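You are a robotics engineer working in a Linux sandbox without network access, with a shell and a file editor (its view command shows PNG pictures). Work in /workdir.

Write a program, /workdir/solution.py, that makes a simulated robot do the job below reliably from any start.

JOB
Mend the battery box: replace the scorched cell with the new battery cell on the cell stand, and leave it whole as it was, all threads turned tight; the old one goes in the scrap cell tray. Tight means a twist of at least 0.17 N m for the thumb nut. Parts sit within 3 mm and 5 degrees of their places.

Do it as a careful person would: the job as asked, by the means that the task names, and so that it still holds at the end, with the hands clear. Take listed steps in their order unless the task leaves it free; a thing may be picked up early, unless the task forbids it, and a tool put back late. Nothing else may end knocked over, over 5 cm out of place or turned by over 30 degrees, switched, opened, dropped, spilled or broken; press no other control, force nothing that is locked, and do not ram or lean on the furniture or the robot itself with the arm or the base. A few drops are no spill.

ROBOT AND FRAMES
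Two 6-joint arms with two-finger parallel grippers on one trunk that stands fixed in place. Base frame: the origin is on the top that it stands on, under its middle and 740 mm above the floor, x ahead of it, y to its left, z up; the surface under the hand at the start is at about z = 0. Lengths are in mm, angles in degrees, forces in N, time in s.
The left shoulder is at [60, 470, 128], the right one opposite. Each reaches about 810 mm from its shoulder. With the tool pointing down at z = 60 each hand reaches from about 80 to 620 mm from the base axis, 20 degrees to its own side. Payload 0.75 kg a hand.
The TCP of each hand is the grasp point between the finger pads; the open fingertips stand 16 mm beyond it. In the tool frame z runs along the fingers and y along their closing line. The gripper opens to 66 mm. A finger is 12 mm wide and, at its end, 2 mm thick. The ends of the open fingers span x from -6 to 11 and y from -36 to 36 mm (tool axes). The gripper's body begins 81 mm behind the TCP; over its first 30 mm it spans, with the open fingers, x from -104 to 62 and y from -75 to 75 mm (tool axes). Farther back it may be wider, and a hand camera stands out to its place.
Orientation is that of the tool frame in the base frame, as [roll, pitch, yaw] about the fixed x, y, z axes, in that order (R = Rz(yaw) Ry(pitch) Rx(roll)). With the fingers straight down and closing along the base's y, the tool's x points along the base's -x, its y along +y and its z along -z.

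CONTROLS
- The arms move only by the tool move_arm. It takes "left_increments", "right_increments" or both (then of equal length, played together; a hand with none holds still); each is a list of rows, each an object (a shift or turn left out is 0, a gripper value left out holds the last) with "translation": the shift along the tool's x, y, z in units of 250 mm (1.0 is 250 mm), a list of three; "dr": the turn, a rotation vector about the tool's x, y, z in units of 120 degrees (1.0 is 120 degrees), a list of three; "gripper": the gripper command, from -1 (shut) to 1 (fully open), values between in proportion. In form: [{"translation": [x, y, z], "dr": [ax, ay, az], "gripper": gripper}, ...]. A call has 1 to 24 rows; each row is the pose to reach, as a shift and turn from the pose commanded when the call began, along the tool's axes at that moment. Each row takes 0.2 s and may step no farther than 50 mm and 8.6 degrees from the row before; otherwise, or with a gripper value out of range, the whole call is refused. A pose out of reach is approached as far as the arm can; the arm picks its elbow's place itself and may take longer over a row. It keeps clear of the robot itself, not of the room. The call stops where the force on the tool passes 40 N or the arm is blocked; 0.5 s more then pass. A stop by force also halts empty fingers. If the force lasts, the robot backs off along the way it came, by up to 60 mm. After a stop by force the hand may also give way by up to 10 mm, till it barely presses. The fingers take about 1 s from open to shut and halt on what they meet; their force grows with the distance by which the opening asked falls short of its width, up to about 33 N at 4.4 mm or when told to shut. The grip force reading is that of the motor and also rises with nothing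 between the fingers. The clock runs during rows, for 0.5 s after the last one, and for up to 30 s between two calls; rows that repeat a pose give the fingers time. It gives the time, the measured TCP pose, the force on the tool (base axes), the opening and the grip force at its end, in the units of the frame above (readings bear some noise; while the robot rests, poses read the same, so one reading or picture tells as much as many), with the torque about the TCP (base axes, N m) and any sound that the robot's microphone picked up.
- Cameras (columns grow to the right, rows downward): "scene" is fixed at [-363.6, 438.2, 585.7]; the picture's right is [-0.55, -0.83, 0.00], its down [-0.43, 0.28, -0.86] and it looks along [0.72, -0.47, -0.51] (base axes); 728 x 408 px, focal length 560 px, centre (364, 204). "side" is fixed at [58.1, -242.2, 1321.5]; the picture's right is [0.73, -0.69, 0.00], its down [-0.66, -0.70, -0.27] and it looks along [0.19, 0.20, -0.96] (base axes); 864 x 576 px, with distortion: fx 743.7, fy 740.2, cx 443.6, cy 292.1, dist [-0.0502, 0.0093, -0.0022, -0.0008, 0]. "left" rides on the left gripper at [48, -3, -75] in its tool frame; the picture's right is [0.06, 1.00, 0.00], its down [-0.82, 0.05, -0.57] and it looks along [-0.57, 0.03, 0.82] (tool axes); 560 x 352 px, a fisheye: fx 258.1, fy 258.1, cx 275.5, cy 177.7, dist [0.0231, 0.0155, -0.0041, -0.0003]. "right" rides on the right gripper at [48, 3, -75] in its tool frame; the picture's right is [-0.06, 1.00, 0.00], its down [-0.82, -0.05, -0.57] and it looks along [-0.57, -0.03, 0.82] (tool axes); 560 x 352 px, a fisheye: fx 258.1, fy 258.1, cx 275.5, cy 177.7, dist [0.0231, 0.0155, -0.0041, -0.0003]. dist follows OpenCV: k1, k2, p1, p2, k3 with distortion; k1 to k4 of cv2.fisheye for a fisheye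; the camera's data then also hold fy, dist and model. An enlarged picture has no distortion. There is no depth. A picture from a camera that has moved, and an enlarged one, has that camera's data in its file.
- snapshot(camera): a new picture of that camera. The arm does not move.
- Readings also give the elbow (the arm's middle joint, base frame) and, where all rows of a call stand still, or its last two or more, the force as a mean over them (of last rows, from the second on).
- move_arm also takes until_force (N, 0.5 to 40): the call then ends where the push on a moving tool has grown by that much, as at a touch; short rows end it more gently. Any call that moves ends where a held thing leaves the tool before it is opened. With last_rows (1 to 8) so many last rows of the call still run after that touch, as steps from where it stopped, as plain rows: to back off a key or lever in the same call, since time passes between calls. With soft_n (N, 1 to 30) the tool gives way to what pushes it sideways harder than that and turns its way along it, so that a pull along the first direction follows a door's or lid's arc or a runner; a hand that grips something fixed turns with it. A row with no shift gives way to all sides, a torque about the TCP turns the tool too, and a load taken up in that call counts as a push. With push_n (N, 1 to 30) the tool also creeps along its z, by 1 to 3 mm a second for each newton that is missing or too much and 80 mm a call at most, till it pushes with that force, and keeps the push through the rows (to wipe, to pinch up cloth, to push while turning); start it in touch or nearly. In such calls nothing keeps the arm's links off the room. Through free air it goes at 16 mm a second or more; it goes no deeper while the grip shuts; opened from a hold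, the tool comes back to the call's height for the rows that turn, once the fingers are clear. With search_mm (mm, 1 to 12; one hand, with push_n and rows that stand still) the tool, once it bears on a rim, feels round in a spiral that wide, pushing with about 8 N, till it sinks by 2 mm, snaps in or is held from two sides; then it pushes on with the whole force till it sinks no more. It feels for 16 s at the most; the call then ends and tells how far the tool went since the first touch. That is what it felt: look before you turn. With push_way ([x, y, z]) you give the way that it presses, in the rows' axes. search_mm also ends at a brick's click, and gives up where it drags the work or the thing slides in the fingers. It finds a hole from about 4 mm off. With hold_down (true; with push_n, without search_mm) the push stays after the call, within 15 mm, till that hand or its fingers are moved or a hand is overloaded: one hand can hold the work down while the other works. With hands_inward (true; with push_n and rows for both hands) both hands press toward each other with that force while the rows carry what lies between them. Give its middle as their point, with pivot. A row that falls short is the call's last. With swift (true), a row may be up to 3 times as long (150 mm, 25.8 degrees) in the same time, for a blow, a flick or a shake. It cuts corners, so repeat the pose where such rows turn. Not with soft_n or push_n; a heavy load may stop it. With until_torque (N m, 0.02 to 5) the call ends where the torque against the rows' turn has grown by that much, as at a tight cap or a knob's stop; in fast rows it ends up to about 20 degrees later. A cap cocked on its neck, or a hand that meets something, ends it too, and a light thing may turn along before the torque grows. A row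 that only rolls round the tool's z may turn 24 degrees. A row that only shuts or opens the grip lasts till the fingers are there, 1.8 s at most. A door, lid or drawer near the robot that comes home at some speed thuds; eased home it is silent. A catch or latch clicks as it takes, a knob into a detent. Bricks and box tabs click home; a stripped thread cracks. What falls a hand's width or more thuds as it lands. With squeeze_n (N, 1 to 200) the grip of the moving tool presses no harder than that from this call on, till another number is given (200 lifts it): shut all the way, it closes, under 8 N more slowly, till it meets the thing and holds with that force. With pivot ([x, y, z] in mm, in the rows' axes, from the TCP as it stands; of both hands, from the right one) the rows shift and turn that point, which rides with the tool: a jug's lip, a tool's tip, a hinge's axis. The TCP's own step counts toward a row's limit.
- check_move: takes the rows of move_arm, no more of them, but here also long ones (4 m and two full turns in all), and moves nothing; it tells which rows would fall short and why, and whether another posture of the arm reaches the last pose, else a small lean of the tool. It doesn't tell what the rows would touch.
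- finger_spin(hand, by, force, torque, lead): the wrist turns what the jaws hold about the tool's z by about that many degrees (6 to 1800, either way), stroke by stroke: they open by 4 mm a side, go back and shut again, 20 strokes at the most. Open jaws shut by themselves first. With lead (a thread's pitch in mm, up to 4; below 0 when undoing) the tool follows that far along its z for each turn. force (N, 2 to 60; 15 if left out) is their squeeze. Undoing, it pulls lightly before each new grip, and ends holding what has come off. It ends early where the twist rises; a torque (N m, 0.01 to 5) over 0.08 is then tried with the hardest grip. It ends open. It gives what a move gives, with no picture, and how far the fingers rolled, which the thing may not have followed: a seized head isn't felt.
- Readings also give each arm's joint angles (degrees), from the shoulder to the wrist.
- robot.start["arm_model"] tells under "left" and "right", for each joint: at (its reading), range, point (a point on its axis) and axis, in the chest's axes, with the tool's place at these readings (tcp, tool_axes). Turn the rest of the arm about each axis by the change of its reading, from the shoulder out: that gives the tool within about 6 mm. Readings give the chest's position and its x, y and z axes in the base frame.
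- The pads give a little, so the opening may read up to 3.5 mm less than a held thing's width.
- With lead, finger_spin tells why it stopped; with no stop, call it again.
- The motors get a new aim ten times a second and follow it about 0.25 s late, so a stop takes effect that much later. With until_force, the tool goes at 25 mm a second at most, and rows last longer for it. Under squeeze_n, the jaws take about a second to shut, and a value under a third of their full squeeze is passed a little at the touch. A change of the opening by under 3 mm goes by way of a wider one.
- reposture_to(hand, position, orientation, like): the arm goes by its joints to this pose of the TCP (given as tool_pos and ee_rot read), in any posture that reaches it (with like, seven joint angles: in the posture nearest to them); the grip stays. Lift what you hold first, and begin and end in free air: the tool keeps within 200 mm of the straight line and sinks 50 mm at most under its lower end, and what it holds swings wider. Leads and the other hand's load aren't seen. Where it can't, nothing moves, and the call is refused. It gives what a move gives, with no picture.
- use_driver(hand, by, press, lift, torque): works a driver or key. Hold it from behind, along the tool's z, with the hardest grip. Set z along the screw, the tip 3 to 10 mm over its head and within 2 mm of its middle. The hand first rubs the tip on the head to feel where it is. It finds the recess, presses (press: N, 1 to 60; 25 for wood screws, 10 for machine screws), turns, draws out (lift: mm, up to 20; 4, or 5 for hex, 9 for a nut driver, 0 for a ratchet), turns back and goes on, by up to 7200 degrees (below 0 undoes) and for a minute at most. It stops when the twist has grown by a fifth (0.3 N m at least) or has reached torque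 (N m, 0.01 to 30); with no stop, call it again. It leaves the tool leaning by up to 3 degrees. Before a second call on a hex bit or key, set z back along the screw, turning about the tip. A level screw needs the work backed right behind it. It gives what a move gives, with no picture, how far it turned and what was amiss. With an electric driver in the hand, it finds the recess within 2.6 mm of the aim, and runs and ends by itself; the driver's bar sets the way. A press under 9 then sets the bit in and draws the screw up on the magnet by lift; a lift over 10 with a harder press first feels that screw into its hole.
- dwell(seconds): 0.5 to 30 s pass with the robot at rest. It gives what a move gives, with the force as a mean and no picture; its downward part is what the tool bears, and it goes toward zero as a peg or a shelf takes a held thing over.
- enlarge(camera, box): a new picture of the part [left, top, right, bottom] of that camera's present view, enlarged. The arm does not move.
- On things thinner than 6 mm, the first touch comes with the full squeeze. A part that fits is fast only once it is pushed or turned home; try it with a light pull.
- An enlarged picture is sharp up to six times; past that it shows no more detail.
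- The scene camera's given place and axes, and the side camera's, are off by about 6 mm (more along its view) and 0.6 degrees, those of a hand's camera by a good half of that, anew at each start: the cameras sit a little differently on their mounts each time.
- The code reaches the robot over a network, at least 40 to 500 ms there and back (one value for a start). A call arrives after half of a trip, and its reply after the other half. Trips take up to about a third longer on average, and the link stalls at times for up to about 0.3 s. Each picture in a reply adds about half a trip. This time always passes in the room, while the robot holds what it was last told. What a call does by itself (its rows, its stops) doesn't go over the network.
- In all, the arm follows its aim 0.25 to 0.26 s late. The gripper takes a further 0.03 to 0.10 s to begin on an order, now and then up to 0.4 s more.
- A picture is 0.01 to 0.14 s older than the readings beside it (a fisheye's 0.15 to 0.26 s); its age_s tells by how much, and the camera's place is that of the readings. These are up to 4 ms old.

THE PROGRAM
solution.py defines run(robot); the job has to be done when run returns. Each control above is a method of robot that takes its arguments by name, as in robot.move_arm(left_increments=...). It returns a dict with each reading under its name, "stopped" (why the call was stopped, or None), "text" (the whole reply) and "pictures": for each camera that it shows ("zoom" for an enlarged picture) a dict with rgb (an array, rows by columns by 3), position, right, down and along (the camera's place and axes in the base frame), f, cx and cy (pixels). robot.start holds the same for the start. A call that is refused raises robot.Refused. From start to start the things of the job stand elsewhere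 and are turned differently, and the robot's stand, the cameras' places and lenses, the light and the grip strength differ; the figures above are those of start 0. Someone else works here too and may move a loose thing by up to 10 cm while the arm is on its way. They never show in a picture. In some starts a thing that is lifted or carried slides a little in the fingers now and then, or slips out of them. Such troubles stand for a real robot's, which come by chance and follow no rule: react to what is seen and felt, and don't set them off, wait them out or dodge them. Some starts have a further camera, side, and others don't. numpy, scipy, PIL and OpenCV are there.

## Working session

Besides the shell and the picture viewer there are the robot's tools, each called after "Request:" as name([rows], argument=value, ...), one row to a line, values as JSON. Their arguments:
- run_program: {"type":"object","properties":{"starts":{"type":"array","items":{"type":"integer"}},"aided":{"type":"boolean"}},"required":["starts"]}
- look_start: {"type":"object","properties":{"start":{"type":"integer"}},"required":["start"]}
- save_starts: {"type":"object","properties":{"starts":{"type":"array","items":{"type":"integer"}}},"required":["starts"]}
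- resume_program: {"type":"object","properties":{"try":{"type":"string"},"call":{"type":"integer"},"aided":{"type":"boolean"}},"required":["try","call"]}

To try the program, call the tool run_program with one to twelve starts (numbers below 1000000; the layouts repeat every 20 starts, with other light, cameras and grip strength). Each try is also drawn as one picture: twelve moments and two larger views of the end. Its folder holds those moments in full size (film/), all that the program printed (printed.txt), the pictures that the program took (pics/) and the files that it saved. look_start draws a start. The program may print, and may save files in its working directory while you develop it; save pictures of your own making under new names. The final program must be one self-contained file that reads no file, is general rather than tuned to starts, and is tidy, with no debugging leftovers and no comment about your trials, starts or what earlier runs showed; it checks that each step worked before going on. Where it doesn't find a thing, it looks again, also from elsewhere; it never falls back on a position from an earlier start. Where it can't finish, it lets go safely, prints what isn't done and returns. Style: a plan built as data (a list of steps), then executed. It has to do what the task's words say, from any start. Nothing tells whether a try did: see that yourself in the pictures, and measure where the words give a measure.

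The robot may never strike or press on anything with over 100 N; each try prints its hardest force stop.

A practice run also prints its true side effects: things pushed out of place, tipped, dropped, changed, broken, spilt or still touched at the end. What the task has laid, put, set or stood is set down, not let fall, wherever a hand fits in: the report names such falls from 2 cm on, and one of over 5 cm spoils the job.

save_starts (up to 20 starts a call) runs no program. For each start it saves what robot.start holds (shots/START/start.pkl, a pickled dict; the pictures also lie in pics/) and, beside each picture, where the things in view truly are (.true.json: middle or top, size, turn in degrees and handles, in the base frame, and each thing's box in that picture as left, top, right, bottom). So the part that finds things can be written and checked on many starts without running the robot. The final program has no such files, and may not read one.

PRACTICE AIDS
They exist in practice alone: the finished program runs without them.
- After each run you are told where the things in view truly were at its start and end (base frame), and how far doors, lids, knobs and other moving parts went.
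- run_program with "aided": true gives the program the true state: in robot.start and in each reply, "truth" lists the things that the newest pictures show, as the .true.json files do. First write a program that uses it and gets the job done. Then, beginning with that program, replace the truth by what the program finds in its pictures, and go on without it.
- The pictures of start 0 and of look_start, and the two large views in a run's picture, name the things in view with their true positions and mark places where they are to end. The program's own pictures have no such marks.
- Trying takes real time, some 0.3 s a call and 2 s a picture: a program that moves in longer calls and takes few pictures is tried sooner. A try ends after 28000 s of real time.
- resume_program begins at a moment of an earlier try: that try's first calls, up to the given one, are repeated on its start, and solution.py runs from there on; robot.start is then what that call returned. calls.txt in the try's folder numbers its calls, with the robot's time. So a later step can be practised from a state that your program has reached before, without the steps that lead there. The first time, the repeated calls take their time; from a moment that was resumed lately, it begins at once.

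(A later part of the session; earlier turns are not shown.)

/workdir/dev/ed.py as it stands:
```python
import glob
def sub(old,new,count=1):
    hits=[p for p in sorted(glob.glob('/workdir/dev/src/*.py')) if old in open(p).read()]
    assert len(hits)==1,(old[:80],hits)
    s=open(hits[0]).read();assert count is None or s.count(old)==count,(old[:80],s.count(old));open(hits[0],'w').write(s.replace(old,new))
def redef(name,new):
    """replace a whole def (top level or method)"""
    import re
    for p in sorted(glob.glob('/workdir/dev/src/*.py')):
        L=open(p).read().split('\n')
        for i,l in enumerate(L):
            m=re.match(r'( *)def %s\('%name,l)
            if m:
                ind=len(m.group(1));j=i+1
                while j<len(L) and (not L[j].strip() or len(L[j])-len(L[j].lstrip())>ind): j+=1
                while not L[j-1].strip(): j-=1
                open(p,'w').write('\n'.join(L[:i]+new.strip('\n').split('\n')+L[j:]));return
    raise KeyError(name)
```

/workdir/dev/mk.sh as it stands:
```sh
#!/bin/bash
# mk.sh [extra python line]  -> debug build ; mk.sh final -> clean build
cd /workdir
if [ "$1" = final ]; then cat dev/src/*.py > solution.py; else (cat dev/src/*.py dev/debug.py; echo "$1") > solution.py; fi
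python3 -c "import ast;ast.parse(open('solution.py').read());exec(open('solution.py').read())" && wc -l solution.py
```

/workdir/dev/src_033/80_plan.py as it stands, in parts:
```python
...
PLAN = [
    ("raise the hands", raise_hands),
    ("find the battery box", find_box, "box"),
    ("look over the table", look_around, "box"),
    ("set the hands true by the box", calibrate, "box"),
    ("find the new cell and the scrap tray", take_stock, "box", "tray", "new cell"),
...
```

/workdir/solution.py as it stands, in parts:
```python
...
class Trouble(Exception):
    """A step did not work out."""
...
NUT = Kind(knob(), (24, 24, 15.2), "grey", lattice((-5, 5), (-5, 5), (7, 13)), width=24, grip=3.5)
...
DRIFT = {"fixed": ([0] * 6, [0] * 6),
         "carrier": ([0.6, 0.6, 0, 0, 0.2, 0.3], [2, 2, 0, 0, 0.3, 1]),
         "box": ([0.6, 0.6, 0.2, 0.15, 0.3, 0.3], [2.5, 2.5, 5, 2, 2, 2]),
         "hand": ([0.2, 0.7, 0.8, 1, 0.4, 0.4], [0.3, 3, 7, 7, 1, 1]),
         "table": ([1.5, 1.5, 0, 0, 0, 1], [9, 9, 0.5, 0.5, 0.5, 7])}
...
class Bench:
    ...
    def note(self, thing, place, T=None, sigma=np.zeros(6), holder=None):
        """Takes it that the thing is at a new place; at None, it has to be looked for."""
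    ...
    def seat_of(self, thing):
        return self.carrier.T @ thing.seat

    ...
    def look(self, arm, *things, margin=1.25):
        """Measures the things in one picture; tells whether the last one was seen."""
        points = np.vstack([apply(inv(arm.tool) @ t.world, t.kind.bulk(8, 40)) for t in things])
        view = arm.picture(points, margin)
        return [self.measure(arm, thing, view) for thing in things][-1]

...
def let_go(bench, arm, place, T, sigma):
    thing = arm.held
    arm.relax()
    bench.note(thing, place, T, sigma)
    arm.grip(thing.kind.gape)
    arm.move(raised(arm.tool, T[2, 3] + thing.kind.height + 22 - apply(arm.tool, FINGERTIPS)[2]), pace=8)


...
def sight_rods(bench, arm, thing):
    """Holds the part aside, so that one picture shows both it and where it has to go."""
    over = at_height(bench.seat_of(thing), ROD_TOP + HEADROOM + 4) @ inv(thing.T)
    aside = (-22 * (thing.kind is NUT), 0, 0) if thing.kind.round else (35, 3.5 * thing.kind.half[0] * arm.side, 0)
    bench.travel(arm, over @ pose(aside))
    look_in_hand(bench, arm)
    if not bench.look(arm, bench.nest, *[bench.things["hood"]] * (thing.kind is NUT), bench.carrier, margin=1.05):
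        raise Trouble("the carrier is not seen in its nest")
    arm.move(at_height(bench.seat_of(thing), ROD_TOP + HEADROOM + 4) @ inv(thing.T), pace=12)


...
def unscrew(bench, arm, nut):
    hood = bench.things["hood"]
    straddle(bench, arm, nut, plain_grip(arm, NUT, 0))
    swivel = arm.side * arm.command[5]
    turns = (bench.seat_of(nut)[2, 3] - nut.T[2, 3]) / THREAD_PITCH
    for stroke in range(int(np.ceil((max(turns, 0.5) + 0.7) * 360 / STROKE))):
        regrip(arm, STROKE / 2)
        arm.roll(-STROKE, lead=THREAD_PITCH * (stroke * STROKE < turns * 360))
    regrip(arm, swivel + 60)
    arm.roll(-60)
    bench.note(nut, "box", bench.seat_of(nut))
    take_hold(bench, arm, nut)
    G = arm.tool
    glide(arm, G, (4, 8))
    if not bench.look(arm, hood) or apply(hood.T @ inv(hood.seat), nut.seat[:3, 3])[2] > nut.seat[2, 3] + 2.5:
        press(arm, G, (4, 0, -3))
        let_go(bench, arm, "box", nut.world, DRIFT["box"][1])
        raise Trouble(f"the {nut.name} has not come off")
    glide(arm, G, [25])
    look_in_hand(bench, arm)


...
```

```bash
cd /workdir/dev; cat lg.sh; grep -n "put on the right thumb" -A60 /workdir/runs/033_start613/log.txt | cut -c1-220 | head -90; cat src/40_vision.py | sed -n 1,170p
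```

```text
#!/bin/bash
# lg.sh RUN START from to [grep]
f=$(ls -d /workdir/runs/$(printf %03d $1)_start$2)/log.txt
sed -n "/$3/,/$4/p" $f | grep -E "${5:-.}" | sed -E 's/ +/ /g; s/\[ /[/g; s/ \]/]/g; s/\. / /g; s/\.\]/]/g; s/-0([] ])/0\1/g; s/^ [0-9.]+ //' | cut -c1-${W:-185}
629:1305.0 c742 == put on the right thumb nut cpu 110
630-1305.0 c742 > pick_up right nut
631-1305.0 c742   hold [0. 0. 0. 0. 0. 0.] overlap 0
632-1305.0 c742   > straddle right right nut
633-1313.3 c744     mv r [ 232.9 -240.8   99.3] h-30 err [ 0.2 -0.1 -1. ] F-1.1 o44.0 top 142 
634-1314.9 c745     mv r [ 232.9 -240.8   61.2] h-30 err [-1.9  2.   1.2] F3.7 o44.0  
635-1316.2 c747     p128 r right nut table ok 0.91 n232 [ 0.3 -0.2  0.6  0.1 -0.   0. ] at [ 250.2 -250.9    0. ] tilt 0.1  TRUE [ 246. -252.    8.] tilt 0 yaw -107.0 d [ 2.   1.  -0.4]
636-1319.7 c748     mv r [ 253.2 -252.6   51.2] h-30 err [-1.5 -0.7 -1.6] F2.8 o44.0  
637-1321.9 c749     mv r [ 253.2 -252.6   33.5] h-30 err [0.6 0.2 0.4] F3.5 o44.0  
638-1323.4 c750     mv r [ 253.2 -252.6   27.5] h-30 err [-0.6  0.3  0.5] F4.2 o44.0  
639-1324.6 c751     mv r [ 253.2 -252.6   23. ] h-30 err [0.4 1.2 0.6] F2.9 o44.0  
640-1330.5 c757     p129 r right nut table ok 0.92 n229 [-0.2 -0.3  0.2  0.  -0.1 -0. ] at [ 250.2 -250.6    0. ] tilt 0.1  TRUE [ 246. -252.    8.] tilt 0 yaw -107.0 d [ 2.   1.3 -0.4]
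641-1330.5 c757   > take_hold right right nut
642-1334.4 c759   mv r [ 252.5 -251.7   39.4] h-30 err [0.4 0.8 1.4] F-5.3 o22.2  
643-1335.7 c761   p130 r right nut hand ok 0.95 n149 [ 0.1 -0.2  0.5  0.1 -0.2 -0. ] at [ 250.8 -249.3   22.2] tilt 0.2 in [ 2.7 -0.1 19.1] TRUE [ 247. -250.   30.] tilt 0 yaw -106.0 d [ 1.6  0.6 -0.2]
644-1335.7 c761 > insert right right nut
645-1335.7 c761   > sight_rods right right nut
646-1344.5 c763     mv r [ 213.1 -130.6  149. ] h91 err [-0.  -0.8 -2.3] F-2.2 o22.2 top 149 
647-1345.8 c765     p131 r right nut hand ok 0.86 n149 [ 0.  -0.1  0.1  0.  -0.1 -0. ] at [ 213.  -134.1  127.6] tilt 0.8 in [ 2.7 -0.1 19.1] TRUE [ 210. -134.  135.] tilt 1 yaw 14.0 d [ 0.7 -0.1  0.2]
648-1347.7 c767     p132 r nest fixed ok 0.97 n157 [ 0.2  0.2 -0.1  0.  -0.   0. ] at [213.  -90.    0.1] tilt 0.2  
649-1347.7 c767     p132 r hood box ok 0.92 n258 [-0.1 -0.1 -0.1 -0.3 -0.  -0.2] at [213.4 -89.6  24. ] tilt 0.1  TRUE [210. -90.  63.] tilt 0 yaw -90.0 d [ 1.2  0.3 -0.5]
650-1347.7 c767     p132 r carrier box ok 0.60/0.52 n53 [ 0.1  0.1  0.1  0.   0.  -0.1] at [213.5 -89.5   0.1] tilt 0.1  TRUE [210. -90.  60.] tilt 0 yaw -90.0 d [ 1.2  0.5 -0.4]
651-1350.0 c768     mv r [ 213.5 -152.5  149.1] h91 err [0.2 1.6 1.7] F-0.1 o22.2  
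652-1351.1 c769   mv r [ 213.5 -152.5  151.3] h91 err [-0.1  0.6  1.3] F-1.2 o22.2  
653-1352.5 c770   mv r [ 213.5 -152.5  145.3] h91 err [ 0.7 -0.3 -1.1] F2.7 o22.2  
654-1353.9 c772   p133 r nest fixed ok 0.94 n200 [ 0.2  0.   0.3  0.  -0.  -0.1] at [213.  -90.    0.1] tilt 0.2  
655-1353.9 c772   p133 r right nut hand ok 0.89 n143 [-0.   0.1 -0.1  0.   0.   0. ] at [ 213.9 -155.6  124.7] tilt 0.2 in [ 2.7 -0.1 19.2] TRUE [ 211. -156.  132.] tilt 0 yaw 13.0 d [0.7 0.3 0.3]
656-1355.8 c773   mv r [ 213.5 -152.6  139.4] h91 err [-0.1 -0.6 -1.3] F2.5 o22.2  
657-1356.8 c774   mv r [ 213.5 -152.6  135.9] h91 err [-0.1  0.3 -0.1] F3.2 o22.2  
658-1357.8 c775   mv r [ 213.5 -152.6  132.9] h91 err [-1.1  0.  -0.1] F3.3 o22.2  
659-1357.8 c775   > press right
660-1359.1 c776     mv r [ 213.5 -152.6  128.9] h91 err [-0.1  0.1 -0.9] F2.8 o22.2  T
661-1360.3 c777     mv r [ 213.5 -152.6  124.4] h91 err [ 0.3 -0.1  1.6] F4.7 o22.2  T
662-1361.5 c778     mv r [ 213.5 -152.6  121.4] h91 err [ 0.3 -0.2  4.6] F14.1 o22.2  T
663-1362.9 c780   p134 r nest fixed ok 0.86 n193 [ 0.1 -0.3 -0.1 -0.  -0.  -0. ] at [213.  -90.    0.1] tilt 0.2  
664-1362.9 c780   p134 r right nut hand ok 0.90 n143 [-0.  -0.   0.1 -0.1  0.1  0. ] at [ 213.8 -155.1  106.9] tilt 0.2 in [ 2.7 -0.  19.1] TRUE [ 211. -156.  114.] tilt 0 yaw 14.0 d [0.6 0.8 0.5]
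665-1362.9 c780   > let_go right
666-1368.2 c783     mv r [ 213.4 -153.   160.4] h91 err [-0.6 -0.8  0.8] F-5.5 o44.4  
667-1368.2 c783 > sits right nut
668-1369.7 c784   mv r [ 213.5 -175.3  168.5] h90 err [0.9 0.1 1.4] F0.8 o44.4  
669-1371.0 c786   p135 r nest fixed ok 0.98 n322 [-0.2  0.3  0.4  0.1  0.   0. ] at [213.  -90.    0.1] tilt 0.2  
670-1371.0 c786   p135 r right nut box ok 0.92 n203 [ 0.2 -0.  -0.1 -0.   0.  -0. ] at [ 213.7 -155.4  107.2] tilt 0.1  TRUE [ 211. -156.  115.] tilt 0 yaw 14.0 d [ 0.5  0.5 -0.2]
671-1371.0 c786 == screw down the right thumb nut cpu 112
672-1371.0 c786 > run_down right right nut
673-1371.0 c786   > straddle right right nut
674-1372.7 c787     mv r [ 213.7 -178.9  168.5] h90 err [0.4 0.2 0.3] F1.6 o44.4  
675-1374.0 c789     p136 r nest fixed ok 0.99 n323 [ 0.1 -0.3 -0.1 -0.  -0.   0.1] at [213.  -90.    0.1] tilt 0.2  
676-1374.0 c789     p136 r right nut box ok 0.90 n204 [-0.   0.  -0.1 -0.   0.1 -0. ] at [ 213.6 -155.4  107.2] tilt 0.1  TRUE [ 211. -156.  115.] tilt 0 yaw 14.0 d [ 0.5  0.5 -0.2]
677-1377.2 c790     mv r [ 213.6 -155.4  158.4] h90 err [ 0.3 -0.8 -2.5] F-1.8 o44.4  
678-1379.2 c791     mv r [ 213.6 -155.4  140.7] h90 err [ 0.3  0.9 -0.2] F3.1 o44.4  
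679-1380.5 c792     mv r [ 213.6 -155.4  134.7] h90 err [0.3 0.3 0.9] F2.1 o44.4  
680-1381.7 c793     mv r [ 213.6 -155.4  130.2] h90 err [ 0.1  0.  -0.7] F3.0 o44.4  
681-1388.4 c800     p137 r nest fixed ok 0.82 n238 [ 0.   0.1 -0.1 -0.  -0.   0. ] at [213.  -90.    0.1] tilt 0.2  
682-1388.4 c800     p137 r right nut box ok 0.86 n229 [ 0.   0.2 -0.1  0.   0.1  0. ] at [ 213.6 -155.3  107.2] tilt 0.1  TRUE [ 211. -156.  115.] tilt 0 yaw 14.0 d [ 0.5  0.6 -0.2]
683-1392.2 c801   roll -88 q6 -117 [ 213.6 -154.9  127.5] M-0.07 F-0.1 o22.2 g33
684-1397.0 c802   roll 234 q6 117 [ 212.8 -155.9  126.9] M0.17 F0.9 o22.2 g33
685-1401.2 c803   roll -234 q6 -117 [ 213.5 -154.9  126.8] M-0.13 F-1.0 o22.6 g33
686-1406.5 c804   roll 234 q6 116 [ 213.1 -155.5  126.2] M0.13 F0.2 o22.6 g33
687-1410.7 c805   roll -234 q6 -117 [ 213.5 -155.9  126.3] M0.01 F0.4 o22.9 g32
688-1415.6 c806   roll 234 q6 116 [ 213.1 -155.6  125.7] M0.17 F0.0 o22.9 g33
689-1419.8 c807   roll -234 q6 -116 [ 214.2 -155.4  125.7] M-0.13 F0.1 o22.6 g33
# ---------------------------------------------------------------- pictures

class View:
    """A picture with its lens, its colour gradients and its colour classes."""

    def __init__(self, picture):
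        u, _, v = np.linalg.svd(np.array([picture["right"], picture["down"], picture["along"]], float).T)
        self.T = pose(picture["position"], u @ v)
        self.f, self.centre = picture["f"], np.array([picture["cx"], picture["cy"]]) - 0.5
        self.focal = np.array([self.f, picture.get("fy") or self.f])
        self.dist = list(picture.get("dist", ()))
        self.rgb = np.ascontiguousarray(picture["rgb"])
        self.h, self.w = self.rgb.shape[:2]
        self.free = np.ones((self.h, self.w), np.uint8)

    @cached_property
    def gradients(self):
        tone = cv2.GaussianBlur(20 * np.sqrt(self.rgb.astype(np.float32) + 10), (0, 0), 1.0)
        return cv2.Sobel(tone, -1, 1, 0, scale=1 / 8), cv2.Sobel(tone, -1, 0, 1, scale=1 / 8)

    @cached_property
    def colours(self):
        r, g, b = np.log(cv2.GaussianBlur(self.rgb.astype(np.float32), (0, 0), 0.8) + 8).transpose(2, 0, 1)
        gr, gb = g - r, g - b
        green, pale = ((gr + 0.5 * gb > 0.27 * k) & (gr > 0.15 * k) & (gb > -0.05) for k in (1, 0.6))
        bare, glare = (cv2.erode(np.uint8(mask), np.ones((5, 5))) > 0 for mask in (green, pale))
        return {"green": green, "bare": bare, "bare or glare": glare,
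                "not green": ~green, "grey": ~green & (gr > -0.25) & (abs(gb) < 0.3),
                "blue": (gr > 0.1) & (gb < -0.2), "purple": (gr < -0.1) & (gb < -0.22),
                "red": (gr < -0.1) & (abs(gb) < -0.7 * gr)}

    def probe(self, colour, X):
        """Which of these points of the camera's frame are in view, and which of them show the colour."""
        uv = self.pixels(X)
        seen = self.shows(uv) & (X[..., 2] > 5)
        u, v = (np.round(uv[..., i]).astype(int) * seen for i in (0, 1))
        return seen, seen & self.colours[colour][v, u]

    def pixels(self, X):
        p = np.clip(X[..., :2] / np.maximum(X[..., 2:], 1.0), -20, 20)
        if self.dist:
            r = norm(p)[..., None] + 1e-9
            if len(self.dist) == 4:
                p = p / r * np.arctan(r) * np.polyval([*self.dist[::-1], 1], np.arctan(r) ** 2)
            else:
                p = p * np.polyval([self.dist[1], self.dist[0], 1], np.minimum(r, 1) ** 2)
        return self.focal * p + self.centre

    def shows(self, uv):
        u, v = np.round(uv[..., 0]).astype(int), np.round(uv[..., 1]).astype(int)
        inside = (u > 3) & (v > 3) & (u < self.w - 4) & (v < self.h - 4)
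        return inside & (self.free[np.clip(v, 0, self.h - 1), np.clip(u, 0, self.w - 1)] > 0)

    def cover(self, X):
        """Leaves out what lies behind the hull of these points."""
        hull = cv2.convexHull(np.clip(self.pixels(X), -2e4, 2e4).astype(np.int32))
        cv2.fillConvexPoly(self.free, hull, 0)
        cv2.polylines(self.free, [hull], True, 0, 8)

    @staticmethod
    def sample(image, uv):
        uv = uv.astype(np.float32)
        return cv2.remap(image, uv[..., 0], uv[..., 1], cv2.INTER_LINEAR)

    def contrast(self, uv, n):
        """Strength of an edge across the normals n."""
        gx, gy = (self.sample(g, uv) for g in self.gradients)
        nx, ny = n[..., :1].astype(np.float32), n[..., 1:].astype(np.float32)
        return np.maximum(norm(gx * nx + gy * ny) - norm(gy * nx - gx * ny), 0)

    def nearest_edges(self, uv, n, reach):
        """Distance along each normal to the likeliest edge, and a weight for it."""
        offsets = 0.5 * np.arange(-int(2 * reach) - 2, int(2 * reach) + 3)
        r = self.contrast(uv[:, None] + offsets[None, :, None] * n[:, None], n[:, None])
        mid = r[:, 1:-1]
        peaks = (mid >= r[:, :-2]) & (mid > r[:, 2:])
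        merit = peaks * mid / (mid + 5) * np.exp(-0.5 * (1.3 * offsets[1:-1] / reach) ** 2)
        k, i = np.arange(len(r)), merit.argmax(1) + 1
        a, b, c = r[k, i - 1], r[k, i], r[k, i + 1]
        distance = offsets[i] + 0.25 * np.clip((a - c) / np.minimum(a - 2 * b + c, -1e-6), -1, 1)
        return distance, np.where((merit.max(1) > 0) & (b > 1.5), b / (b + 4), 0)


def search(kind, view, centre, radius, rest=np.eye(4), taken=None, count=6, step=4.0):
    """The likeliest poses of a part that rests on the green table, by its colour, each with a score up to 1."""
    spots, ring = apply(rest, kind.spots).round(), kind.ring(9)
    n, pad = int(radius / step), int(norm(ring).max() / step) + 2
    line = step * np.arange(-n - pad, n + pad + 1)

    def plan_view(colour, z):
        points = lattice(centre[0] + line, centre[1] + line, [z]).reshape(len(line), len(line), 3)
        return np.array(view.probe(colour, apply(inv(view.T), points)), np.float32)

    def share(layers, points, yaw, least_seen):
        cells = pad + np.round(points @ rot_z(yaw).T / step).astype(int)
        seen, match = sum(layers[p[2]][:, i:i + 2 * n + 1, j:j + 2 * n + 1] for p, (i, j, _) in zip(points, cells))
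        return match / np.maximum(seen, least_seen * len(points))

    body = {z: plan_view(kind.colour, z) for z in set(spots[:, 2])}
    ground = {0: np.max([plan_view(colour, 0) for colour in kind.upright.ground], 0)}
    yaws = [0] if kind.round else np.arange(0, 360 if rest[2, 3] else kind.period, 7.5) - 90
    scores = np.array([share(body, spots, yaw, 0.8) * share(ground, ring, yaw, 0.6) for yaw in yaws])
    if taken:
        middles = centre + lattice(line[pad:-pad], line[pad:-pad]).reshape(2 * n + 1, 2 * n + 1, 2)
        scores *= np.where(taken.at(middles) > 0, 0.5, 1)
    found = []
    while len(found) < count and scores.max() > 0.2:
        k, i, j = np.unravel_index(scores.argmax(), scores.shape)
        found.append((scores[k, i, j], flat(centre[0] + line[pad + i], centre[1] + line[pad + j], yaws[k]) @ rest))
        scores[np.arange(k - 3, k + 4) % len(yaws), max(i - 4, 0):i + 5, max(j - 4, 0):j + 5] = 0
    return found


class Fit:
    """Lays the edges of some shapes onto a picture, starting from an uncertain pose in the camera's frame.

    shift is the twist from that pose to the one found and info what the edges alone know of it. support is the
    share of the visible edge points that lie on an edge of the picture, endwise that share for edges across y."""

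    def __init__(self, view, shapes, start, cov, screens=(), step=None, rises=()):
        self.view, self.shapes, self.start, self.screens = view, shapes, start, screens
        self.step = step or max(1.0, 4 * start[2, 3] / view.f)
        self.cov = cov + 1e-6 * np.eye(6)
        self.prior = np.linalg.inv(self.cov)
        self.shift, self.info, self.support, self.endwise, self.count = np.zeros(6), np.zeros((6, 6)), 0.0, 0.0, 0
        P, D = self.visible(start)
        guesses = self.guesses(P, D) + [np.array([0, 0, z, 0, 0, 0]) for z in rises] if len(P) >= 12 else []
        results = [r for r in map(self.refine, guesses) if r]
        if results:
            self.ray = P.mean(0) - inv(start)[:3, 3]
            _, self.shift, self.info, self.support, self.endwise, self.count = max(results, key=lambda r: r[0])
        self.T = start @ twist(self.shift)

    def unscreened(self, X):
        keep = np.ones(len(X), bool)
        for shapes, S in self.screens:
            keep &= ~hidden(shapes, inv(S)[:3, 3], apply(inv(S), X))
        return keep

    def likeness(self, kind):
        """How much of what was found has the colour of this kind of part."""
        X = apply(self.T, kind.spots)
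        seen, match = self.view.probe(kind.colour, X[self.unscreened(X)])
        return (match.sum() + 0.5) / (seen.sum() + 1)

    def visible(self, T):
        eye = inv(T)[:3, 3]
        P, D = outline(self.shapes, eye, self.step)
        X = apply(T, P)
        keep = (X[:, 2] > 10) & self.view.shows(self.view.pixels(X))
        P, D = P[keep], D[keep]
        keep = ~hidden(self.shapes, eye, P) & self.unscreened(apply(self.start, P))
        return P[keep], D[keep]

    def project(self, T, P, D):
        """Pixels, edge normals, and how a twist of the shapes moves the pixels."""
        X = apply(T, P)
        lens = np.zeros((len(P), 2, 3))
        lens[:, 0, 0] = lens[:, 1, 1] = 1
        lens[:, :, 2] = -X[:, :2] / X[:, 2:]
        lens = (lens * (self.view.f / X[:, 2])[:, None, None]) @ T[:3, :3]
        t = np.einsum("nij,nj->ni", lens, D)
        n = np.c_[-t[:, 1], t[:, 0]] / (norm(t)[:, None] + 1e-9)
        J = np.concatenate([lens, RAD * np.cross(P[:, None], lens)], 2)
        return self.view.pixels(X), n, J, np.minimum(norm(t) * self.step / 3, 1)

    def guesses(self, P, D):
        """The best few twists on a grid over the three ways in which the outline is least sure."""
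        pick = slice(None, None, max(1, len(P) // 130))
        uv, n, J, share = self.project(self.start, P[pick], D[pick])
```

```bash
cd /workdir/dev; grep -n "put on the left thumb" -A70 /workdir/runs/033_start613/log.txt | cut -c1-220 | sed -n 14,60p; cat src/40_vision.py | sed -n 170,250p
```

```text
718-1510.9 c837   mv r [  10.7 -184.3   39.9] h111 err [-0.8  1.2  0.5] F-6.1 o22.6  
719-1512.3 c839   p140 r left nut hand ok 0.95 n153 [ 0.  -0.6  0.  -0.1 -0.1 -0. ] at [  11.2 -186.6   21. ] tilt 0.3 in [ 4.  -0.  19.9] TRUE [   7. -187.   29.] tilt 0 yaw 14.0 d [ 2.1  0.2 -0.4]
720-1512.3 c839 > insert right left nut
721-1512.3 c839   > sight_rods right left nut
722-1514.4 c840     mv r [   9.8 -183.1   50. ] h111 err [0.1 0.2 0.1] F-6.3 o22.6  
723-1523.9 c842     mv r [212.7   2.6 150. ] h91 err [ 1.5 -0.4 -5.8] F0.5 o22.6 top 150 
724-1525.3 c844     p141 r left nut hand ok 0.88 n153 [ 0.  -0.1  0.  -0.  -0.   0. ] at [214.   -2.5 124. ] tilt 1.3 in [ 4.  -0.  19.9] TRUE [212.  -3. 133.] tilt 1 yaw -6.0 d [-0.1  0.5 -1.4]
725-1527.1 c846     p142 r nest fixed ok 1.00 n126 [-0.2  0.2 -0.7 -0.   0.   0.1] at [213.  -90.    0.1] tilt 0.2  
726-1527.1 c846     p142 r hood box ok 0.74/0.91 n102 [ 0.4 -3.   9.5  0.5  0.4 -0. ] at [213.7 -92.5  33.2] tilt 0.5  TRUE [210. -90.  63.] tilt 0 yaw -90.0 d [ 1.8 -2.9  8.7]
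727-1527.1 c846     p142 r carrier box FAIL 0.00/0.00 n0 [0. 0. 0. 0. 0. 0.] at [213.5 -89.5   0.1] tilt 0.1  TRUE [210. -90.  60.] tilt 0 yaw -90.0 d [ 1.2  0.5 -0.4]
728-1527.1 c846     TROUBLE the carrier is not seen in its nest
729-1527.1 c846 > insert right left nut
730-1527.1 c846   > sight_rods right left nut
731-1529.0 c847     mv r [212.7   2.7 150. ] h91 err [-3.   0.3 -0.9] F1.2 o22.6  
732-1530.3 c849     p143 r left nut hand ok 0.86 n153 [ 0. -0.  0.  0. -0.  0.] at [209.9  -0.9 129.3] tilt 0.3 in [ 4.  -0.  19.9] TRUE [207.  -1. 138.] tilt 0 yaw -6.0 d [ 0.8  0.  -1.1]
733-1532.2 c851     p144 r nest fixed ok 1.00 n95 [-0.1 -0.2 -0.1 -0.   0.   0. ] at [213.  -90.    0.1] tilt 0.2  
734-1532.2 c851     p144 r hood box ok 0.88 n123 [-2.2 -0.3  1.8  0.  -0.4  0. ] at [211.7 -92.8  34.2] tilt 0.4  TRUE [210. -90.  63.] tilt 0 yaw -90.0 d [-0.5 -3.2  9.7]
735-1532.2 c851     p144 r carrier box FAIL 0.00/0.00 n0 [0. 0. 0. 0. 0. 0.] at [213.5 -89.5   0.1] tilt 0.1  TRUE [210. -90.  60.] tilt 0 yaw -90.0 d [ 1.2  0.5 -0.4]
736-1532.2 c851     TROUBLE the carrier is not seen in its nest
737-1532.2 c851 > insert right left nut
738-1532.2 c851   > sight_rods right left nut
739-1533.9 c852     mv r [212.7   2.7 149.9] h91 err [ 0.4 -0.8 -0.2] F-2.9 o22.6  
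740-1535.2 c854     p145 r left nut hand ok 0.86 n153 [-0. -0.  0. -0. -0. -0.] at [213.7  -2.  130.2] tilt 0.2 in [ 4.  -0.  19.9] TRUE [211.  -2. 138.] tilt 0 yaw -6.0 d [ 0.5 -0.1 -0.2]
741-1537.1 c856     p146 r nest fixed ok 1.00 n81 [ 0.1  0.2  0.1  0.  -0.  -0. ] at [213.  -90.    0.1] tilt 0.2  
742-1537.1 c856     p146 r hood box ok 0.90 n111 [ 1.1 -0.4  1.2  0.   0.4 -0. ] at [212.7 -93.2  34.8] tilt 0.5  TRUE [210. -90.  63.] tilt 0 yaw -90.0 d [ 0.8 -3.6 10.3]
743-1537.1 c856     p146 r carrier box FAIL 0.00/0.00 n0 [0. 0. 0. 0. 0. 0.] at [213.5 -89.5   0.1] tilt 0.1  TRUE [210. -90.  60.] tilt 0 yaw -90.0 d [ 1.2  0.5 -0.4]
744-1537.1 c856     TROUBLE the carrier is not seen in its nest
745-1537.1 c856 > insert right left nut
746-1537.1 c856   > sight_rods right left nut
747-1538.7 c857     mv r [212.7   2.7 149.9] h91 err [-0.3 -0.2  1.1] F-2.7 o22.6  
748-1540.0 c859     p147 r left nut hand ok 0.88 n153 [ 0.  0.  0.  0. -0.  0.] at [212.4  -1.2 131.2] tilt 0.2 in [ 4.  -0.  19.9] TRUE [210.  -1. 139.] tilt 0 yaw -6.0 d [ 0.2 -0.3 -0.2]
749-1542.0 c861     p148 r nest fixed ok 1.00 n89 [-0.2 -0.4 -0.1 -0.1  0.   0. ] at [213.  -90.    0.1] tilt 0.2  
750-1542.0 c861     p148 r hood box ok 0.88 n115 [-0.6  0.3  1.2  0.  -0.1 -0. ] at [212.1 -92.9  35.2] tilt 0.5  TRUE [210. -90.  63.] tilt 0 yaw -90.0 d [ 0.2 -3.3 10.7]
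751-1542.0 c861     p148 r carrier box FAIL 0.00/0.00 n0 [0. 0. 0. 0. 0. 0.] at [213.5 -89.5   0.1] tilt 0.1  TRUE [210. -90.  60.] tilt 0 yaw -90.0 d [ 1.2  0.5 -0.4]
752-1542.0 c861     TROUBLE the carrier is not seen in its nest
753-1542.0 c861 > insert right left nut
754-1542.0 c861   > sight_rods right left nut
755-1543.7 c862     mv r [212.7   2.7 149.9] h91 err [0.2 0.2 1.4] F-2.7 o22.6  
756-1545.0 c864     p149 r left nut hand ok 0.88 n153 [-0. -0.  0. -0.  0. -0.] at [213.5  -1.  131.4] tilt 0.3 in [ 4.  -0.  19.9] TRUE [211.  -1. 140.] tilt 0 yaw -6.0 d [ 0.3 -0.2 -1. ]
757-1546.9 c866     p150 r nest fixed ok 1.00 n87 [-0.2 -0.2 -0.2 -0.   0.  -0. ] at [213.  -90.    0.1] tilt 0.2  
758-1546.9 c866     p150 r hood box ok 0.88 n111 [0.2 0.  0.9 0.1 0.3 0. ] at [212.3 -92.9  35.5] tilt 0.7  TRUE [210. -90.  63.] tilt 0 yaw -90.0 d [ 0.5 -3.3 11. ]
759-1546.9 c866     p150 r carrier box FAIL 0.00/0.00 n0 [0. 0. 0. 0. 0. 0.] at [213.5 -89.5   0.1] tilt 0.1  TRUE [210. -90.  60.] tilt 0 yaw -90.0 d [ 1.2  0.5 -0.4]
760-1546.9 c866     TROUBLE the carrier is not seen in its nest
761-1546.9 c866 > insert right left nut
762-1546.9 c866   > sight_rods right left nut
763-1548.6 c867     mv r [212.7   2.7 149.9] h91 err [ 0.6 -0.2  1.1] F-0.9 o22.6  
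764-1549.9 c869     p151 r left nut hand ok 0.88 n153 [ 0. -0. -0. -0. -0.  0.] at [213.4  -1.5 131. ] tilt 0.2 in [ 4.  -0.  19.9] TRUE [210.  -2. 139.] tilt 0 yaw -6.0 d [ 1.2  0.4 -0.4]
        uv, n, J, share = self.project(self.start, P[pick], D[pick])
        root = np.linalg.cholesky(self.cov)
        _, spread, ways = np.linalg.svd(np.einsum("ni,nij->nj", n, J) @ root / np.sqrt(len(uv)), full_matrices=False)
        counts = np.minimum(np.round(3.2 * spread[:3] / 1.6), [22, 16, 5]).astype(int)
        axes = [np.arange(-c, c + 1) * 3.2 / max(c, 1) for c in counts]
        grid = np.stack(np.meshgrid(*axes), -1).reshape(-1, 3)
        grid = grid[norm(grid) < 3.6]
        twists = grid @ ways[:3] @ root.T
        r = self.view.contrast(uv + np.einsum("nij,kj->kni", J, twists, optimize=True), n[None])
        score = (r / (r + 5)) @ share / share.sum() * (1 - 0.012 * norm(grid) ** 2)
        found = [np.zeros(6)]
        while len(found) < 4 and score.max() > 0:
            best = score.argmax()
            if grid[best].any():
                found.append(twists[best])
            score[norm((grid - grid[best]) * spread[:3]) < 3.5] = 0
        return found

    def refine(self, x):
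        for i, reach in enumerate((6, 5, 4, 4, 3, 3, 2, 2, 1.5)):
            T = self.start @ twist(x)
            if i % 3 == 0:
                P, D = self.visible(T)
                if len(P) < 12:
                    return None
            uv, n, J, share = self.project(T, P, D)
            J = np.einsum("ni,nij->nj", n, J)
            distance, strength = self.view.nearest_edges(uv, n, reach)
            dx = np.zeros(6)
            for _ in range(4):
                weight = share * strength / (1 + ((distance - J @ dx) / (0.3 * reach)) ** 2) / (0.7 * reach) ** 2
                info = J.T @ (J * weight[:, None])
                dx = np.linalg.solve(info + self.prior, J.T @ (weight * distance) - self.prior @ x)
            x = untwist(twist(x) @ twist(dx))
        on_edge, across = (abs(distance - J @ dx) < 1.2) & (strength > 0), share * (abs(D[:, 1]) < 0.7)
        merit = share @ (on_edge * strength) / share.sum() - 0.003 * x @ self.prior @ x
        return merit, x, info, share @ on_edge / share.sum(), (across @ on_edge + 3) / (across.sum() + 3), len(P)


# ---------------------------------------------------------------- what is known, and how surely

class Belief:
    """One Gaussian over the errors of both arms and the poses of all things."""

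    def __init__(self):
        self.cov, self.owners = np.zeros((0, 0)), []

    def add(self, owner, sigma):
        owner.slot = slice(len(self.cov), len(self.cov) + len(sigma))
        self.cov = np.pad(self.cov, (0, len(sigma)))
        self.owners.append(owner)
        self.reset(owner, np.diag(np.square(sigma)))

    def reset(self, owner, cov):
        self.cov[owner.slot] = 0
        self.cov[:, owner.slot] = 0
        self.cov[owner.slot, owner.slot] = cov

    def loosen(self, owner, cov):
        self.cov[owner.slot, owner.slot] += cov

    def fade(self, index, keep, sigma):
        self.cov[index] *= keep[:, None]
        self.cov[:, index] *= keep
        self.cov[index, index] += (1 - keep ** 2) * sigma ** 2

    def absorb(self, H, fit, size_doubt=0.0):
        """Takes in a fit whose twist depends on the unknowns by H; its distance is as doubtful as its size."""
        floor = np.diag(np.square([0.1, 0.1, 0.15, 0.08, 0.08, 0.06]))
        floor[:3, :3] += size_doubt ** 2 * np.outer(fit.ray, fit.ray)
        soften = np.linalg.inv(np.eye(6) + fit.info @ (fit.cov + floor))
        PH = self.cov @ H.T
        dx = PH @ soften @ (fit.info + fit.prior) @ fit.shift
        self.cov = self.cov - PH @ soften @ fit.info @ PH.T
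        self.cov = (self.cov + self.cov.T) / 2
        for owner in self.owners:
            owner.nudge(dx[owner.slot])
```

```bash
cd /workdir/runs; for d in 02[6-9]_start* 03*_start*; do awk -v d=$d '/> unscrew/{u=1} /> park|> set_down|> free_spot/{u=0} u&&/ hood box /{print d, $0}' $d/log.txt; done | sed -E 's/ +/ /g' | cut -c1-130 > /tmp/h.txt; wc -l /tmp/h.txt; grep -E "FAIL|/" /tmp/h.txt | head -30; awk '{print $9}' /tmp/h.txt | sort | head -8 | tr '\n' ' '; awk '{print $10}' /tmp/h.txt | tr -d n | sort -n | head -5 | tr '\n' ' '
```

```text
105 /tmp/h.txt
0.84 0.87 0.91 0.91 0.92 0.92 0.93 0.94 65 65 73 74 74 awk: fatal: cannot open file `027_start203/log.txt' for reading: No such file or directory
awk: fatal: cannot open file `028_start203/log.txt' for reading: No such file or directory
awk: fatal: cannot open file `029_start211/log.txt' for reading: No such file or directory
```

```bash
cd /workdir/dev; cat > /tmp/e.py <<'EOF'
from ed import *
sub('''    if not bench.look(arm, bench.nest, *[bench.things["hood"]] * (thing.kind is NUT), bench.carrier, margin=1.05):
        raise Trouble("the carrier is not seen in its nest")
''','''    if not bench.look(arm, bench.nest, bench.carrier, margin=1.05) and thing.kind is not NUT:     # the hood hides it
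        raise Trouble("the carrier is not seen in its nest")
''')
sub('''        let_go(bench, arm, "box", nut.world, DRIFT["box"][1])
''','''        let_go(bench, arm, "box", nut.world, DRIFT["box"][1])
        bench.note(hood, "box", bench.seat_of(hood), DRIFT["box"][0])
''')
EOF
PYTHONPATH=. python3 /tmp/e.py; ./mk.sh final; awk 'length>120' ../solution.py | head; head -12 ../solution.py
```

```text
1796 solution.py
from collections import namedtuple
from functools import cached_property
from itertools import product

import cv2
import numpy as np
from scipy.spatial.transform import Rotation

RAD = np.pi / 180


class Trouble(Exception):
```

```bash
cd /workdir/dev; python3 - <<'EOF'
p='src/10_geometry.py'
s=open(p).read()
doc='''"""Mends the battery box: opens it, swaps the scorched cell for the new one, closes it and tightens the thumb nuts.

Things are located by laying edge models on the pictures of the hands' cameras; the same measurements correct the
errors of the arms. The job itself is the list PLAN at the end of this file.
"""
'''
if not s.startswith('"""'): open(p,'w').write(doc+s)
EOF
./mk.sh final; cp -r src src_034
```

```text
1801 solution.py
```

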